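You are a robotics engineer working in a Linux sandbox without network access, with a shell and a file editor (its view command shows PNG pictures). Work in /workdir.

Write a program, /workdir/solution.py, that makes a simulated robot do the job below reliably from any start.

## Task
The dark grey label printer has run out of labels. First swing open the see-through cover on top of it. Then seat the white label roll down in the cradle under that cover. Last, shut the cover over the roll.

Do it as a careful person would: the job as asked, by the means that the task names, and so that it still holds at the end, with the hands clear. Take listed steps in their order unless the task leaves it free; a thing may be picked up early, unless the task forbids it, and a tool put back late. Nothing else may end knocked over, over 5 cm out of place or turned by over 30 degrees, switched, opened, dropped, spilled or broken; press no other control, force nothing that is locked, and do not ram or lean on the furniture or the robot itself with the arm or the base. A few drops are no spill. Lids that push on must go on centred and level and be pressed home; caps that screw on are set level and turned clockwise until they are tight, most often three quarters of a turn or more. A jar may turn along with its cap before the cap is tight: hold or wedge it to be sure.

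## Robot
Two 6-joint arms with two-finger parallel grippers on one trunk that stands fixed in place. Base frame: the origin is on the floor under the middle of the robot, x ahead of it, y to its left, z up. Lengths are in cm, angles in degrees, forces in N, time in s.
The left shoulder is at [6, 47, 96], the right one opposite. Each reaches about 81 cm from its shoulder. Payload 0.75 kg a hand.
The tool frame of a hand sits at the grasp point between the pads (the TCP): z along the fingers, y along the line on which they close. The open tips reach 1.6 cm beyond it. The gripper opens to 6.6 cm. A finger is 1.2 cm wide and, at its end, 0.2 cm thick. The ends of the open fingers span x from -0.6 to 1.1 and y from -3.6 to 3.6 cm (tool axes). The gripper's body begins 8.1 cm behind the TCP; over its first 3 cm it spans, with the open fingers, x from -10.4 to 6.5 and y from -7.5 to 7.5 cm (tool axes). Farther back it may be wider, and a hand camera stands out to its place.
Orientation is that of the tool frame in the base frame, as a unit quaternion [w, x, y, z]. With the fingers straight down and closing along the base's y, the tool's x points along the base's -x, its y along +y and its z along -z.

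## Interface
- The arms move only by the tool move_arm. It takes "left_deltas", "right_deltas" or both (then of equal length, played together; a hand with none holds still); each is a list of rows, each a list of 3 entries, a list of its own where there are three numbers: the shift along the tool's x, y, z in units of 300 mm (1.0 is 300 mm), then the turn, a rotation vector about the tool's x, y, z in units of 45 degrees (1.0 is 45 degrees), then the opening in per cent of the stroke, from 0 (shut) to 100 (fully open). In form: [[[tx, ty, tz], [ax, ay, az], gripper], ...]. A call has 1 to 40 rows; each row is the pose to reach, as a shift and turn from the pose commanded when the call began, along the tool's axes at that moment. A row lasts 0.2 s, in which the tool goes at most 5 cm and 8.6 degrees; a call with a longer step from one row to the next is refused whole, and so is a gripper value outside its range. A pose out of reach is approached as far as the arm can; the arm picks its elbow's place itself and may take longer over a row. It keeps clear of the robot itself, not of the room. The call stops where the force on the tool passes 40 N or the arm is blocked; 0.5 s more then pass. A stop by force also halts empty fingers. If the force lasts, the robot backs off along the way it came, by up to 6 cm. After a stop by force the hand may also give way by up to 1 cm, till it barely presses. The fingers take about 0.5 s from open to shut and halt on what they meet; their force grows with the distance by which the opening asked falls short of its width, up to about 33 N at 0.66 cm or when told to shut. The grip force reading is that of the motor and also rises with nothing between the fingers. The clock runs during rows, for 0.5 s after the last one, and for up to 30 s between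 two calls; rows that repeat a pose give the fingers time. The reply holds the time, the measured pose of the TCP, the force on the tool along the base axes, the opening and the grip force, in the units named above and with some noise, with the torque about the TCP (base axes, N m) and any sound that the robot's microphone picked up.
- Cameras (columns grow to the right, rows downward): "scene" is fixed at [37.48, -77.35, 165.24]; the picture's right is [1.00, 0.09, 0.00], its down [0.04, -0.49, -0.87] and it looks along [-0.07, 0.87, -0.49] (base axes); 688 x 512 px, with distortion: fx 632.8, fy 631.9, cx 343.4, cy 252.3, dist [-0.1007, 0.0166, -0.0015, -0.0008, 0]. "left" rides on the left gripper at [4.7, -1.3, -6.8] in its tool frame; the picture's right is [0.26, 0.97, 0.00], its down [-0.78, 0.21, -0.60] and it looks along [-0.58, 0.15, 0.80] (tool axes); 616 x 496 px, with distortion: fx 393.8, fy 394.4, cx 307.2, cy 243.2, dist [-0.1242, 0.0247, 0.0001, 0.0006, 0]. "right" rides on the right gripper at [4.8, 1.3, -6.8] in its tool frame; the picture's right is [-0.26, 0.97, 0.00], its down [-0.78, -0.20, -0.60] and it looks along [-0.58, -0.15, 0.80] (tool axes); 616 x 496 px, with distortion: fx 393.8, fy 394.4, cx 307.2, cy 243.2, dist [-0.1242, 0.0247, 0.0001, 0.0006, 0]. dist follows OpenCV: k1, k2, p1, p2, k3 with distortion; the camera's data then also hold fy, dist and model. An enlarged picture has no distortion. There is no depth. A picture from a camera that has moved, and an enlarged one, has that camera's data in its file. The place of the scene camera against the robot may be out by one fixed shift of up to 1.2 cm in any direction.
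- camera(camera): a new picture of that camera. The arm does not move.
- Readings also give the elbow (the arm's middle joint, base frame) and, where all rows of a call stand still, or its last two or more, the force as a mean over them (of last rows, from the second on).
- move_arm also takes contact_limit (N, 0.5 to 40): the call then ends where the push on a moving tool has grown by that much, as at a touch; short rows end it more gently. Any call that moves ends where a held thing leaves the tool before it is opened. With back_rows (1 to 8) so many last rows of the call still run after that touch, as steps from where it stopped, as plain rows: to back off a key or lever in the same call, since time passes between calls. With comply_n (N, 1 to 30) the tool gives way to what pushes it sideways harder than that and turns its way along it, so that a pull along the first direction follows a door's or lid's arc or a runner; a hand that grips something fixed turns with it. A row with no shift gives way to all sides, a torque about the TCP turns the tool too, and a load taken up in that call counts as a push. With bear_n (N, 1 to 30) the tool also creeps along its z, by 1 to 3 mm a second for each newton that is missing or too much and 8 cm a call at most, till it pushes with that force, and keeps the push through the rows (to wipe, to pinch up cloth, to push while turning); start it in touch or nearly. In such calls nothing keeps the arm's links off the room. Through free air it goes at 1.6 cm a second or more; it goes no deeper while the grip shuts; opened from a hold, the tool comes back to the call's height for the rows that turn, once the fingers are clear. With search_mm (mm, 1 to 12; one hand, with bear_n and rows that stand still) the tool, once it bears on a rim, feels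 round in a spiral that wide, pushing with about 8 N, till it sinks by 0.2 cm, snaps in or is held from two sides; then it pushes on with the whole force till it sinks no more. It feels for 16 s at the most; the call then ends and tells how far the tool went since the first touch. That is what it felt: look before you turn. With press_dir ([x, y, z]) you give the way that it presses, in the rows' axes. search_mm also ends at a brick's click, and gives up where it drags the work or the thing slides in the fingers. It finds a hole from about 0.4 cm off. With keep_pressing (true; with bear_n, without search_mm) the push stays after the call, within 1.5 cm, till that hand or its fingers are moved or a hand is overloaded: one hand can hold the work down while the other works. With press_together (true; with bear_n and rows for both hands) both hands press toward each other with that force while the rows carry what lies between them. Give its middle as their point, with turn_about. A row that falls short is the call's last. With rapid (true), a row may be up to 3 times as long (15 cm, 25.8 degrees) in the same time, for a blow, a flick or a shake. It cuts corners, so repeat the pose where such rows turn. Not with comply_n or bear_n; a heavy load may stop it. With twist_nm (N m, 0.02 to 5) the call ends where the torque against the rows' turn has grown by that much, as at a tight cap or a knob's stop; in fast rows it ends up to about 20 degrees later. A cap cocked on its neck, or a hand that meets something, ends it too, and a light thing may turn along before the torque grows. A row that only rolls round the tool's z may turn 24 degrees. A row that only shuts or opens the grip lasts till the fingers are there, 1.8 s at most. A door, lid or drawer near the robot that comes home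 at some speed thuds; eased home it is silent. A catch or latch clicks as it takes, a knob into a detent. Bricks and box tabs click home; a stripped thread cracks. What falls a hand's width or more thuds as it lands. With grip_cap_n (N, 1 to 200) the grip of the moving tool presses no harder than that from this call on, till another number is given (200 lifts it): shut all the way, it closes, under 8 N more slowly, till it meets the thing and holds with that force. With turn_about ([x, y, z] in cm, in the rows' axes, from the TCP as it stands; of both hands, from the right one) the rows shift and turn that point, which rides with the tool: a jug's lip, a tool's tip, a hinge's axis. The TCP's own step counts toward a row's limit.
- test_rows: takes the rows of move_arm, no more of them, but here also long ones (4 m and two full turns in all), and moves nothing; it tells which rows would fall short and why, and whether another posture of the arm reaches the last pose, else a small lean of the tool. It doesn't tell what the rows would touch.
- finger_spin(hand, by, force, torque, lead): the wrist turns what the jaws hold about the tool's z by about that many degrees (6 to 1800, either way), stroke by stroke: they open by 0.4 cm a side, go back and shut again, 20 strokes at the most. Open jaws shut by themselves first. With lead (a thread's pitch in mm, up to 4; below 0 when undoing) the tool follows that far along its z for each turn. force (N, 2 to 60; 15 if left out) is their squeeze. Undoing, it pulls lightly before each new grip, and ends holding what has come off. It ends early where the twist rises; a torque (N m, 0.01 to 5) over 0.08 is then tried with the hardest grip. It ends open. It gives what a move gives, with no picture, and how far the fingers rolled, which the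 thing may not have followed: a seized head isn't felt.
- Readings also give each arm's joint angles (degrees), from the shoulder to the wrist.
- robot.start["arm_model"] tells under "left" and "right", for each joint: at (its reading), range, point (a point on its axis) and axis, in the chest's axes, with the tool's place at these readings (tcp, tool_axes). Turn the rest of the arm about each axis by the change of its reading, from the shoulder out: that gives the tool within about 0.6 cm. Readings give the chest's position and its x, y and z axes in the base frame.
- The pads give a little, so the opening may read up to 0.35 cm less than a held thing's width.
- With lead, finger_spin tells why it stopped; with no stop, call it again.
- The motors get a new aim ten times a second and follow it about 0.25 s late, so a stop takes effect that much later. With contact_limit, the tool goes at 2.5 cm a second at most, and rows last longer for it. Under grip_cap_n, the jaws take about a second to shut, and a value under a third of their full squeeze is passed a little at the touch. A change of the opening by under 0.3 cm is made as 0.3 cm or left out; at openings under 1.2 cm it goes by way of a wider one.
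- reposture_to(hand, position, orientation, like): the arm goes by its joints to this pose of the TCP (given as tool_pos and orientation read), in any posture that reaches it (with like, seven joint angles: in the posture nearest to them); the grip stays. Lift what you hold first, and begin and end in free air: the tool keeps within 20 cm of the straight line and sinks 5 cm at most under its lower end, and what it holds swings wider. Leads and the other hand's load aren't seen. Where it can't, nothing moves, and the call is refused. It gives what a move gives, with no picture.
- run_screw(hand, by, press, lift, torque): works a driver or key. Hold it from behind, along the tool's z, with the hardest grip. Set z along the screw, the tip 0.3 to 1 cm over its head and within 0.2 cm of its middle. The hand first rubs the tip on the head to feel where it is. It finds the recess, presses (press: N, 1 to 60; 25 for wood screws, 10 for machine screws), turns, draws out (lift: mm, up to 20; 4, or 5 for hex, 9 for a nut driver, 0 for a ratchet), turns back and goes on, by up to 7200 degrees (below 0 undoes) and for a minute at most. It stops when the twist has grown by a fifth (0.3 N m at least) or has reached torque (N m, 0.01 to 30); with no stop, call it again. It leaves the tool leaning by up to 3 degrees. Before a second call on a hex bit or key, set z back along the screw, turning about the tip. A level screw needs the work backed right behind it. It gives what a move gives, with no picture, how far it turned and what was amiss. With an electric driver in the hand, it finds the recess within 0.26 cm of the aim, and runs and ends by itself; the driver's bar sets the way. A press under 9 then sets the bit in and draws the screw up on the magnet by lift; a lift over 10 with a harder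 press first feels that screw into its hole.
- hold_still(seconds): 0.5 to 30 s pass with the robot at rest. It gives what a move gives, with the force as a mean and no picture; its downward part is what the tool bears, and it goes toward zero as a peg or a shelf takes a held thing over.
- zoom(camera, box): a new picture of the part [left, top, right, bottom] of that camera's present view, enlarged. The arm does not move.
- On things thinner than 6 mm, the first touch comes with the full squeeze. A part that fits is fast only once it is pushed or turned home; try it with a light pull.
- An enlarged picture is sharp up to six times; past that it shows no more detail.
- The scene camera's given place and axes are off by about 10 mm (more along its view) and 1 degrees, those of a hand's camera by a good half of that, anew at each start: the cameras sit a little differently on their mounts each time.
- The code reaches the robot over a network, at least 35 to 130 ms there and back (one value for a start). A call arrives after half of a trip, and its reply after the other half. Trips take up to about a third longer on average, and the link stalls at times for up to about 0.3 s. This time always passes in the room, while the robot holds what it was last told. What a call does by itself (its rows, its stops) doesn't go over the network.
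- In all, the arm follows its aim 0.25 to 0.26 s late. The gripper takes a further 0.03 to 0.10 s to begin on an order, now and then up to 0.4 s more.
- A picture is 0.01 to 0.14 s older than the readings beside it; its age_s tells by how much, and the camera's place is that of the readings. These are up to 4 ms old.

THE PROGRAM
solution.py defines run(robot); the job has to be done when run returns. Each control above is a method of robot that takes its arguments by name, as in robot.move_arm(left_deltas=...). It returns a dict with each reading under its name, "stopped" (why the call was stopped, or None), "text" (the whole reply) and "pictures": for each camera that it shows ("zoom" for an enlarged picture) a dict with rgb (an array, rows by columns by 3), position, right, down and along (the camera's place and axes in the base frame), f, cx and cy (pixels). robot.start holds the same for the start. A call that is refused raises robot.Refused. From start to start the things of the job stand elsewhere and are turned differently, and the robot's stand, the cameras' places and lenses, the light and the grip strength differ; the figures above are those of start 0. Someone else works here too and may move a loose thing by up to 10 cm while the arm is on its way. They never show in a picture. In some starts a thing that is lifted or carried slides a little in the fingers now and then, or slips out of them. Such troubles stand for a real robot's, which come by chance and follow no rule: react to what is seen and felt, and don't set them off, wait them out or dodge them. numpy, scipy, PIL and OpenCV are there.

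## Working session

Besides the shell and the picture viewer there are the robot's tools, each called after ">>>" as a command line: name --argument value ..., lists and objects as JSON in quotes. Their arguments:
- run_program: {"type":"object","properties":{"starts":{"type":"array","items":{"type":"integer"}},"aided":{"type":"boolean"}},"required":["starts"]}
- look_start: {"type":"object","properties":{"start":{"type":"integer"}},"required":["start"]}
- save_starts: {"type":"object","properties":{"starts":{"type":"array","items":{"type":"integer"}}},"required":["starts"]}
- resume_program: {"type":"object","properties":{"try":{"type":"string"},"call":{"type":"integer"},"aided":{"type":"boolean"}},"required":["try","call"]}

Start 0 reads:
time_s: 0.0
left_tool_pos: [30.1, 29.13, 121.07]
left_orientation: [-0.003, 0.0, 1.0, 0.003]
left_contact_force: [0.8, 0.7, -0.5]
left_torque: [-0.02, -0.02, 0.01]
left_gripper_width: 6.6
left_finger_force: 0.1
left_joint angles: [36.5, -3.6, 0.0, 64.2, 0.0, 120.0, 36.4]
left_elbow: [9.3, 44.61, 126.3]
right_tool_pos: [30.06, -47.02, 115.81]
right_orientation: [-0.004, 0.003, 1.0, 0.001]
right_contact_force: [-0.3, -0.2, -0.4]
right_torque: [-0.01, -0.02, 0.0]
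right_gripper_width: 6.6
right_finger_force: 0.0
right_joint angles: [-0.1, -19.2, 0.0, 90.8, 0.1, 108.9, 0.1]
right_elbow: [1.69, -47.02, 126.28]
chest position: [0.01, -0.01, 96.0]
chest axes: [[1.0, 0.0, 0.0], [0.0, 1.0, 0.0], [0.0, 0.0, 1.0]]
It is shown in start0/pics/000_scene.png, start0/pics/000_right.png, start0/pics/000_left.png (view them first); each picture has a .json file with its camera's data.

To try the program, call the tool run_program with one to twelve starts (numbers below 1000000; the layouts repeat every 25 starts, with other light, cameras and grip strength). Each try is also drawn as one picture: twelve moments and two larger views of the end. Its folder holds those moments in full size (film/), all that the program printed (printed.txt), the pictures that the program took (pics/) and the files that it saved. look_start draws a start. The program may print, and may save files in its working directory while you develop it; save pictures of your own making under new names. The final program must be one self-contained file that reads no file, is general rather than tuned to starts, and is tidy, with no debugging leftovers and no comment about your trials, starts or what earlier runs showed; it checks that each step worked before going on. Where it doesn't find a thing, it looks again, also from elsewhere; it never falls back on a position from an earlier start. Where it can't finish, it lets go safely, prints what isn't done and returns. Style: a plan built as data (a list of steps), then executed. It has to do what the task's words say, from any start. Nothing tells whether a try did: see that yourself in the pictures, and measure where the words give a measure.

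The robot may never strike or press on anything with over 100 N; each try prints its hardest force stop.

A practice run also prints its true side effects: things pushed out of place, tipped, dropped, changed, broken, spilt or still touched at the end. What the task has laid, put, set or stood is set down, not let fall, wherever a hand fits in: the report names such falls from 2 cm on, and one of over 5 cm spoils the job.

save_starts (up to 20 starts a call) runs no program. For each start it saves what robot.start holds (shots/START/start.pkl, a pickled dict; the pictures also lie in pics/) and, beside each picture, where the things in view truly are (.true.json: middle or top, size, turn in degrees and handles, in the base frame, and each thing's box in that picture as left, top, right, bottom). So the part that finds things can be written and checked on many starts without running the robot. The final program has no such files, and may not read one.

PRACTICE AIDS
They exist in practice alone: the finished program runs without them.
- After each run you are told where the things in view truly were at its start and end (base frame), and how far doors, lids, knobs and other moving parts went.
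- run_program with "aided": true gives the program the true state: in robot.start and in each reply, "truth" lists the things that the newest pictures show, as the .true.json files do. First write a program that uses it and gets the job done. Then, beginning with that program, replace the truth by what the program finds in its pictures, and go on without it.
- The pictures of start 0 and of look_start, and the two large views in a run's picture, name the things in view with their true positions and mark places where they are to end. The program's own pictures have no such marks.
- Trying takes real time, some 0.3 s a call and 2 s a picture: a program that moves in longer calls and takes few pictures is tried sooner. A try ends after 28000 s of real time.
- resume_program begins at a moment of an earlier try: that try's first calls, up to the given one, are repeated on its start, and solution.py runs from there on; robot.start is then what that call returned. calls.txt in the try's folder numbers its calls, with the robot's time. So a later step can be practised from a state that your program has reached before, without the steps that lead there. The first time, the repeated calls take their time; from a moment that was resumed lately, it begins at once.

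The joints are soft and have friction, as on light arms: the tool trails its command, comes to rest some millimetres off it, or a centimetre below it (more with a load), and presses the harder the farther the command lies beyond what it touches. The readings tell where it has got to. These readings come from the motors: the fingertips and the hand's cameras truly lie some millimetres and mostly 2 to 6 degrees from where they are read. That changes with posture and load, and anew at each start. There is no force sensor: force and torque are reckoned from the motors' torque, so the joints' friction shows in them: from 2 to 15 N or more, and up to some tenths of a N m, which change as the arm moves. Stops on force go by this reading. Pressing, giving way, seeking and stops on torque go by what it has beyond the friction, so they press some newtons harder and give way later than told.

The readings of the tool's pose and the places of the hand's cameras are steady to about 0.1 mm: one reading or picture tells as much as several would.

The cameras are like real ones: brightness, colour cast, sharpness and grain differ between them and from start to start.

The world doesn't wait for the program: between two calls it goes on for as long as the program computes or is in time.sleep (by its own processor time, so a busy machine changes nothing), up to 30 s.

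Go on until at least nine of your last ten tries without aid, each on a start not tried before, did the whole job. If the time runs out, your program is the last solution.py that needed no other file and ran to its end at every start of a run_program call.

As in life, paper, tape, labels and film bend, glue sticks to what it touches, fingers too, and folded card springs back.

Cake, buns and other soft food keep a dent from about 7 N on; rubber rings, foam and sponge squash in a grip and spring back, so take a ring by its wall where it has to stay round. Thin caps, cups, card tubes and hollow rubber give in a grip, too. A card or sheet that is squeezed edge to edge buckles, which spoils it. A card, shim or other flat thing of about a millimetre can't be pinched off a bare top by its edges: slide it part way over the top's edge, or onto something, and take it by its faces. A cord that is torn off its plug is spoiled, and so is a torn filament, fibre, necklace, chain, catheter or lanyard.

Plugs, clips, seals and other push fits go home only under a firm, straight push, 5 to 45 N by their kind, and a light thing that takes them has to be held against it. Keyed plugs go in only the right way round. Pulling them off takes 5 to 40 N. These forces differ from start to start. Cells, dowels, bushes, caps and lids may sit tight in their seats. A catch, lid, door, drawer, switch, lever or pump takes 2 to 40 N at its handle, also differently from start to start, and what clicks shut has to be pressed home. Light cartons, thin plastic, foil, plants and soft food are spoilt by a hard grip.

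```bash
cd /workdir; ls -laR . | head -50; for f in start0/pics/*.json; do echo $f; cat $f; echo; done; nproc; free -g; python3 -c "import numpy, scipy, cv2, PIL; print(numpy.__version__, scipy.__version__, cv2.__version__)"
```

```text
.:
total 16
drwxr-xr-x  4 agent agent 4096 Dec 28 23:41 .
drwxr-xr-x 22 root  root  4096 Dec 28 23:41 ..
drwxr-xr-x  2 agent agent 4096 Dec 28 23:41 pics
drwxr-xr-x  3 agent agent 4096 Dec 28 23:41 start0

./pics:
total 8
drwxr-xr-x 2 agent agent 4096 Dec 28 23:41 .
drwxr-xr-x 4 agent agent 4096 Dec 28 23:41 ..

./start0:
total 12
drwxr-xr-x 3 agent agent 4096 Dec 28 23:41 .
drwxr-xr-x 4 agent agent 4096 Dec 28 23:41 ..
drwxr-xr-x 2 agent agent 4096 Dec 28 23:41 pics

./start0/pics:
total 1316
drwxr-xr-x 2 agent agent   4096 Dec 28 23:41 .
drwxr-xr-x 3 agent agent   4096 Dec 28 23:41 ..
-rw-r--r-- 1 agent agent    273 Jan  1  1970 000_left.json
-rw-r--r-- 1 agent agent 361640 Jan  1  1970 000_left.png
-rw-r--r-- 1 agent agent    275 Jan  1  1970 000_right.json
-rw-r--r-- 1 agent agent 425640 Jan  1  1970 000_right.png
-rw-r--r-- 1 agent agent    275 Jan  1  1970 000_scene.json
-rw-r--r-- 1 agent agent 534533 Jan  1  1970 000_scene.png
start0/pics/000_left.json
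{"position": [25.4, 27.81, 127.84], "right": [-0.2543, 0.9671, 0.0093], "down": [0.7808, 0.1996, 0.5921], "along": [0.5707, 0.1578, -0.8058], "f": 393.8, "cx": 307.2, "cy": 243.2, "fy": 394.4, "dist": [-0.1242, 0.0247, 0.0001, 0.0006, 0], "model": "radial", "age_s": 0.033}
start0/pics/000_right.json
{"position": [25.46, -45.8, 122.57], "right": [0.2611, 0.9653, 0.0011], "down": [0.7785, -0.2113, 0.5911], "along": [0.5708, -0.1535, -0.8067], "f": 393.8, "cx": 307.2, "cy": 243.2, "fy": 394.4, "dist": [-0.1242, 0.0247, 0.0001, 0.0006, 0], "model": "radial", "age_s": 0.038}
start0/pics/000_scene.json
{"position": [37.48, -77.35, 165.24], "right": [0.9964, 0.0853, 0.0], "down": [0.0416, -0.4864, -0.8728], "along": [-0.0744, 0.8696, -0.4882], "f": 632.8, "cx": 343.4, "cy": 252.3, "fy": 631.9, "dist": [-0.1007, 0.0166, -0.0015, -0.0008, 0], "model": "radial", "age_s": 0.08}
2
               total        used        free      shared  buff/cache   available
Mem:               3           0           3           0           0           3
Swap:              0           0           0
2.3.5 1.16.1 4.12.0
```

View /workdir/start0/pics/000_scene.png

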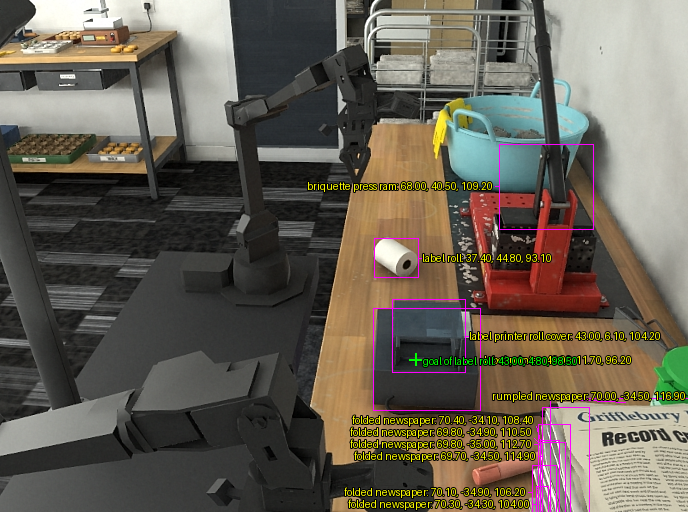

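View /workdir/start0/pics/000_right.png

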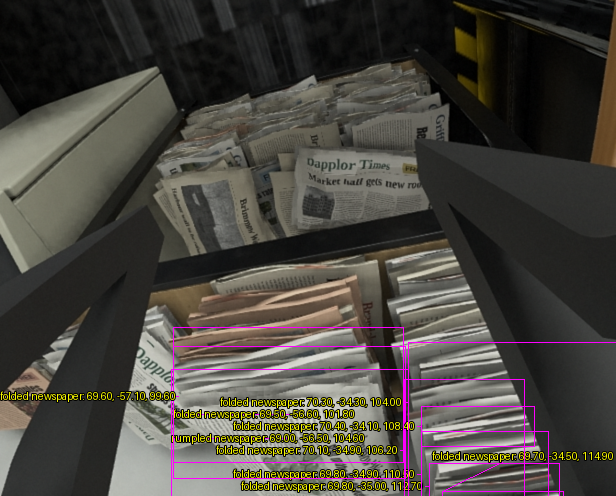

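View /workdir/start0/pics/000_left.png

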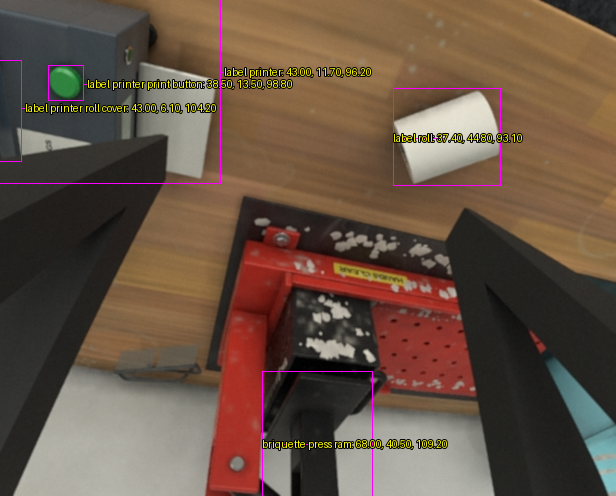

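>>> save_starts --starts '[0,1,2,3,4,5,6,7,8,9,10,11,12,13,14,15,16,17,18,19]'

```text
shots/0: start.pkl, pics/000_scene.true.json, pics/000_right.true.json, pics/000_left.true.json
shots/1: start.pkl, pics/000_scene.true.json, pics/000_right.true.json, pics/000_left.true.json
shots/2: start.pkl, pics/000_scene.true.json, pics/000_right.true.json, pics/000_left.true.json
shots/3: start.pkl, pics/000_scene.true.json, pics/000_right.true.json, pics/000_left.true.json
shots/4: start.pkl, pics/000_scene.true.json, pics/000_right.true.json, pics/000_left.true.json
shots/5: start.pkl, pics/000_scene.true.json, pics/000_right.true.json, pics/000_left.true.json
shots/6: start.pkl, pics/000_scene.true.json, pics/000_right.true.json, pics/000_left.true.json
shots/7: start.pkl, pics/000_scene.true.json, pics/000_right.true.json, pics/000_left.true.json
shots/8: start.pkl, pics/000_scene.true.json, pics/000_right.true.json, pics/000_left.true.json
shots/9: start.pkl, pics/000_scene.true.json, pics/000_right.true.json, pics/000_left.true.json
shots/10: start.pkl, pics/000_scene.true.json, pics/000_right.true.json, pics/000_left.true.json
shots/11: start.pkl, pics/000_scene.true.json, pics/000_right.true.json, pics/000_left.true.json
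shots/12: start.pkl, pics/000_scene.true.json, pics/000_right.true.json, pics/000_left.true.json
shots/13: start.pkl, pics/000_scene.true.json, pics/000_right.true.json, pics/000_left.true.json
shots/14: start.pkl, pics/000_scene.true.json, pics/000_right.true.json, pics/000_left.true.json
shots/15: start.pkl, pics/000_scene.true.json, pics/000_right.true.json, pics/000_left.true.json
shots/16: start.pkl, pics/000_scene.true.json, pics/000_right.true.json, pics/000_left.true.json
shots/17: start.pkl, pics/000_scene.true.json, pics/000_right.true.json, pics/000_left.true.json
shots/18: start.pkl, pics/000_scene.true.json, pics/000_right.true.json, pics/000_left.true.json
shots/19: start.pkl, pics/000_scene.true.json, pics/000_right.true.json, pics/000_left.true.json
```

```bash
cd /workdir; ls shots/0 shots/0/pics; cat shots/0/pics/000_scene.true.json; echo; cat shots/0/pics/000_left.true.json; python3 -c "
import pickle
d=pickle.load(open('shots/0/start.pkl','rb'))
for k,v in d.items():
    if k=='pictures':
        for c,p in v.items(): print(c,{a:(b if a!='rgb' else b.shape) for a,b in p.items()})
    else: print(k,':',v)
"
```

```text
shots/0:
pics
start.pkl

shots/0/pics:
000_left.json
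000_left.png
000_left.true.json
000_right.json
000_right.png
000_right.true.json
000_scene.json
000_scene.png
000_scene.true.json
{"time_s": 0.0, "things": [{"name": "label printer roll cover", "centre": [43.0, 6.1, 104.2], "handles": [[43.0, 10.6, 104.3]], "moves": "turns", "axis": [1.0, 0.0, 0.0], "pivot": [43.0, 0.0, 99.0], "now": -0.0, "shut_open": [0.0, 90.0], "box": [392, 299, 465, 372]}, {"name": "label roll", "centre": [37.4, 44.8, 93.1], "size": [8.0, 6.2, 6.2], "yaw": -50.0, "tilt": 0, "foot_top_z": [90.0, 96.2], "box": [374, 238, 418, 277]}, {"name": "label printer roll cradle", "top": [43.0, 4.8, 98.5], "size": [8.4, 6.0], "yaw": -180.0}, {"name": "label printer print button", "centre": [38.5, 13.5, 98.8], "handles": [[38.5, 13.5, 99.3]], "moves": "slides", "axis": [0.0, 0.0, -1.0], "now": -0.0, "shut_open": [0.0, 0.4]}, {"name": "label printer", "centre": [43.0, 11.7, 96.2], "size": [17.0, 23.5, 12.5], "yaw": -180.0, "tilt": 0, "foot_top_z": [90.0, 102.5], "box": [373, 308, 480, 410]}, {"name": "briquette press ram", "centre": [68.0, 40.5, 109.2], "moves": "slides", "axis": [0.0, 0.0, -1.0], "now": 0.0, "shut_open": [-0.2, 5.0], "box": [499, 144, 593, 229]}, {"name": "folded newspaper", "centre": [69.7, -34.5, 114.9], "size": [18.8, 28.8, 2.2], "yaw": -90.0, "tilt": 0, "foot_top_z": [113.8, 116.0], "box": [542, 407, 589, 520]}, {"name": "folded newspaper", "centre": [69.8, -35.0, 112.7], "size": [18.8, 28.8, 2.2], "yaw": 88.0, "tilt": 0, "foot_top_z": [111.6, 113.8], "box": [538, 424, 570, 520]}, {"name": "folded newspaper", "centre": [69.8, -34.9, 110.5], "size": [18.8, 28.8, 2.2], "yaw": -92.0, "tilt": 0, "foot_top_z": [109.4, 111.7], "box": [538, 442, 565, 520]}, {"name": "rumpled newspaper", "centre": [69.0, -56.5, 104.6], "size": [17.6, 27.0, 3.5], "yaw":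 -90.0, "tilt": 0, "foot_top_z": [102.9, 106.4]}, {"name": "rumpled newspaper", "centre": [70.0, -34.5, 116.9], "size": [17.6, 27.0, 1.6], "yaw": -87.0, "tilt": 0, "foot_top_z": [116.0, 117.7], "box": [550, 398, 701, 519]}, {"name": "folded newspaper", "centre": [69.5, -56.6, 101.8], "size": [18.8, 28.8, 2.2], "yaw": -90.0, "tilt": 0, "foot_top_z": [100.7, 102.9]}, {"name": "folded newspaper", "centre": [70.1, -34.9, 106.2], "size": [18.8, 28.8, 2.2], "yaw": -88.0, "tilt": 0, "foot_top_z": [105.1, 107.3], "box": [532, 465, 556, 520]}, {"name": "folded newspaper", "centre": [70.4, -34.1, 108.4], "size": [18.8, 28.8, 2.2], "yaw": 90.0, "tilt": 0, "foot_top_z": [107.3, 109.5], "box": [540, 440, 559, 520]}, {"name": "folded newspaper", "centre": [70.3, -34.3, 104.0], "size": [18.8, 28.8, 2.2], "yaw": -92.0, "tilt": 0, "foot_top_z": [102.9, 105.1], "box": [536, 486, 548, 520]}, {"name": "folded newspaper", "centre": [69.6, -57.1, 99.6], "size": [18.8, 28.8, 2.2], "yaw": -88.0, "tilt": 0, "foot_top_z": [98.5, 100.7]}]}
{"time_s": 0.0, "things": [{"name": "label printer roll cover", "centre": [43.0, 6.1, 104.2], "handles": [[43.0, 10.6, 104.3]], "moves": "turns", "axis": [1.0, 0.0, 0.0], "pivot": [43.0, 0.0, 99.0], "now": -0.0, "shut_open": [0.0, 90.0], "box": [-15, 60, 21, 161]}, {"name": "label roll", "centre": [37.4, 44.8, 93.1], "size": [8.0, 6.2, 6.2], "yaw": -50.0, "tilt": 0, "foot_top_z": [90.0, 96.2], "box": [393, 88, 500, 185]}, {"name": "label printer roll cradle", "top": [43.0, 4.8, 98.5], "size": [8.4, 6.0], "yaw": -180.0}, {"name": "label printer print button", "centre": [38.5, 13.5, 98.8], "handles": [[38.5, 13.5, 99.3]], "moves": "slides", "axis": [0.0, 0.0, -1.0], "now": -0.0, "shut_open": [0.0, 0.4], "box": [48, 65, 83, 100]}, {"name": "label printer", "centre":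 [43.0, 11.7, 96.2], "size": [17.0, 23.5, 12.5], "yaw": -180.0, "tilt": 0, "foot_top_z": [90.0, 102.5], "box": [-16, -26, 220, 183]}, {"name": "briquette press ram", "centre": [68.0, 40.5, 109.2], "moves": "slides", "axis": [0.0, 0.0, -1.0], "now": 0.0, "shut_open": [-0.2, 5.0], "box": [262, 371, 372, 514]}, {"name": "folded newspaper", "centre": [69.7, -34.5, 114.9], "size": [18.8, 28.8, 2.2], "yaw": -90.0, "tilt": 0, "foot_top_z": [113.8, 116.0]}, {"name": "folded newspaper", "centre": [69.8, -35.0, 112.7], "size": [18.8, 28.8, 2.2], "yaw": 88.0, "tilt": 0, "foot_top_z": [111.6, 113.8]}, {"name": "folded newspaper", "centre": [69.8, -34.9, 110.5], "size": [18.8, 28.8, 2.2], "yaw": -92.0, "tilt": 0, "foot_top_z": [109.4, 111.7]}, {"name": "rumpled newspaper", "centre": [69.0, -56.5, 104.6], "size": [17.6, 27.0, 3.5], "yaw": -90.0, "tilt": 0, "foot_top_z": [102.9, 106.4]}, {"name": "rumpled newspaper", "centre": [70.0, -34.5, 116.9], "size": [17.6, 27.0, 1.6], "yaw": -87.0, "tilt": 0, "foot_top_z": [116.0, 117.7]}, {"name": "folded newspaper", "centre": [69.5, -56.6, 101.8], "size": [18.8, 28.8, 2.2], "yaw": -90.0, "tilt": 0, "foot_top_z": [100.7, 102.9]}, {"name": "folded newspaper", "centre": [70.1, -34.9, 106.2], "size": [18.8, 28.8, 2.2], "yaw": -88.0, "tilt": 0, "foot_top_z": [105.1, 107.3]}, {"name": "folded newspaper", "centre": [70.4, -34.1, 108.4], "size": [18.8, 28.8, 2.2], "yaw": 90.0, "tilt": 0, "foot_top_z": [107.3, 109.5]}, {"name": "folded newspaper", "centre": [70.3, -34.3, 104.0], "size": [18.8, 28.8, 2.2], "yaw": -92.0, "tilt": 0, "foot_top_z": [102.9, 105.1]}, {"name": "folded newspaper", "centre": [69.6, -57.1, 99.6], "size": [18.8, 28.8, 2.2], "yaw": -88.0, "tilt": 0, "foot_top_z": [98.5, 100.7]}]}stopped : None
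text : time_s: 0.0
left_tool_pos: [30.1, 29.13, 121.07]
left_orientation: [-0.003, 0.0, 1.0, 0.003]
left_contact_force: [0.8, 0.7, -0.5]
left_torque: [-0.02, -0.02, 0.01]
left_gripper_width: 6.6
left_finger_force: 0.1
left_joint angles: [36.5, -3.6, 0.0, 64.2, 0.0, 120.0, 36.4]
left_elbow: [9.3, 44.61, 126.3]
right_tool_pos: [30.06, -47.02, 115.81]
right_orientation: [-0.004, 0.003, 1.0, 0.001]
right_contact_force: [-0.3, -0.2, -0.4]
right_torque: [-0.01, -0.02, 0.0]
right_gripper_width: 6.6
right_finger_force: 0.0
right_joint angles: [-0.1, -19.2, 0.0, 90.8, 0.1, 108.9, 0.1]
right_elbow: [1.69, -47.02, 126.28]
chest position: [0.01, -0.01, 96.0]
chest axes: [[1.0, 0.0, 0.0], [0.0, 1.0, 0.0], [0.0, 0.0, 1.0]]
time_s : 0.0
left_tool_pos : [30.1, 29.13, 121.07]
left_orientation : [-0.003, 0.0, 1.0, 0.003]
left_contact_force : [0.8, 0.7, -0.5]
left_torque : [-0.02, -0.02, 0.01]
left_gripper_width : 6.6
left_finger_force : 0.1
left_joint angles : [36.5, -3.6, 0.0, 64.2, 0.0, 120.0, 36.4]
left_elbow : [9.3, 44.61, 126.3]
right_tool_pos : [30.06, -47.02, 115.81]
right_orientation : [-0.004, 0.003, 1.0, 0.001]
right_contact_force : [-0.3, -0.2, -0.4]
right_torque : [-0.01, -0.02, 0.0]
right_gripper_width : 6.6
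right_finger_force : 0.0
right_joint angles : [-0.1, -19.2, 0.0, 90.8, 0.1, 108.9, 0.1]
right_elbow : [1.69, -47.02, 126.28]
chest position : [0.01, -0.01, 96.0]
chest axes : [[1.0, 0.0, 0.0], [0.0, 1.0, 0.0], [0.0, 0.0, 1.0]]
scene {'position': array([ 37.48, -77.35, 165.24]), 'right': array([0.9964, 0.0853, 0.    ]), 'down': array([ 0.0416, -0.4864, -0.8728]), 'along': array([-0.0744,  0.8696, -0.4882]), 'f': 632.8, 'cx': 343.4, 'cy': 252.3, 'fy': 631.9, 'dist': array([-0.1007,  0.0166, -0.0015, -0.0008,  0.    ]), 'model': 'radial', 'age_s': 0.08, 'rgb': (512, 688, 3)}
right {'position': array([ 25.46, -45.8 , 122.57]), 'right': array([0.2611, 0.9653, 0.0011]), 'down': array([ 0.7785, -0.2113,  0.5911]), 'along': array([ 0.5708, -0.1535, -0.8067]), 'f': 393.8, 'cx': 307.2, 'cy': 243.2, 'fy': 394.4, 'dist': array([-1.242e-01,  2.470e-02,  1.000e-04,  6.000e-04,  0.000e+00]), 'model': 'radial', 'age_s': 0.038, 'rgb': (496, 616, 3)}
left {'position': array([ 25.4 ,  27.81, 127.84]), 'right': array([-0.2543,  0.9671,  0.0093]), 'down': array([0.7808, 0.1996, 0.5921]), 'along': array([ 0.5707,  0.1578, -0.8058]), 'f': 393.8, 'cx': 307.2, 'cy': 243.2, 'fy': 394.4, 'dist': array([-1.242e-01,  2.470e-02,  1.000e-04,  6.000e-04,  0.000e+00]), 'model': 'radial', 'age_s': 0.033, 'rgb': (496, 616, 3)}
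arm_model : {'left': {'at': [36.55, -3.57, 0.0, 64.18, -0.01, 120.0, 36.45], 'range': [[-175.0, 175.0], [-104.0, 70.0], [0.0, 0.0], [2.0, 178.0], [-175.0, 175.0], [-105.0, 126.0], [-175.0, 175.0]], 'point': [[6.0, 47.0, -4.8], [6.0, 47.0, 0.0], [6.0, 47.0, 0.0], [9.27, 44.57, 30.31], [23.27, 34.2, 40.13], [30.27, 29.01, 45.04], [30.18, 29.08, 34.56]], 'axis': [[0.0, 0.0, -1.0], [0.5955, 0.8034, 0.0], [0.0, 0.0, 0.0], [0.5955, 0.8034, 0.0], [-0.6999, 0.5188, -0.4908], [0.5954, 0.8034, 0.0002], [0.0083, -0.0064, 0.9999]], 'slides': [False, False, False, False, False, False, False], 'tcp': [30.11, 29.14, 25.06], 'tool_axes': [[-1.0, 0.0008, 0.0075], [0.0009, 1.0, 0.0064], [-0.0075, 0.0064, -1.0]]}, 'right': {'at': [-0.1, -19.24, 0.0, 90.77, 0.1, 108.87, 0.14], 'range': [[-175.0, 175.0], [-104.0, 70.0], [0.0, 0.0], [2.0, 178.0], [-175.0, 175.0], [-105.0, 126.0], [-175.0, 175.0]], 'point': [[6.0, -47.0, -4.81], [6.0, -47.0, 0.0], [6.0, -47.0, 0.0], [1.73, -46.99, 30.29], [20.7, -47.03, 36.62], [30.19, -47.04, 39.79], [30.12, -47.03, 29.32]], 'axis': [[0.0, 0.0, 1.0], [0.0018, 1.0, 0.0], [0.0, 0.0, 0.0], [0.0018, 1.0, 0.0], [0.9485, -0.0017, 0.3169], [0.0012, 1.0, 0.0017], [-0.007, 0.0017, -1.0]], 'slides': [False, False, False, False, False, False, False], 'tcp': [30.06, -47.01, 19.82], 'tool_axes': [[-1.0, 0.0044, 0.0062], [0.0044, 1.0, 0.0017], [-0.0062, 0.0017, -1.0]]}}
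```

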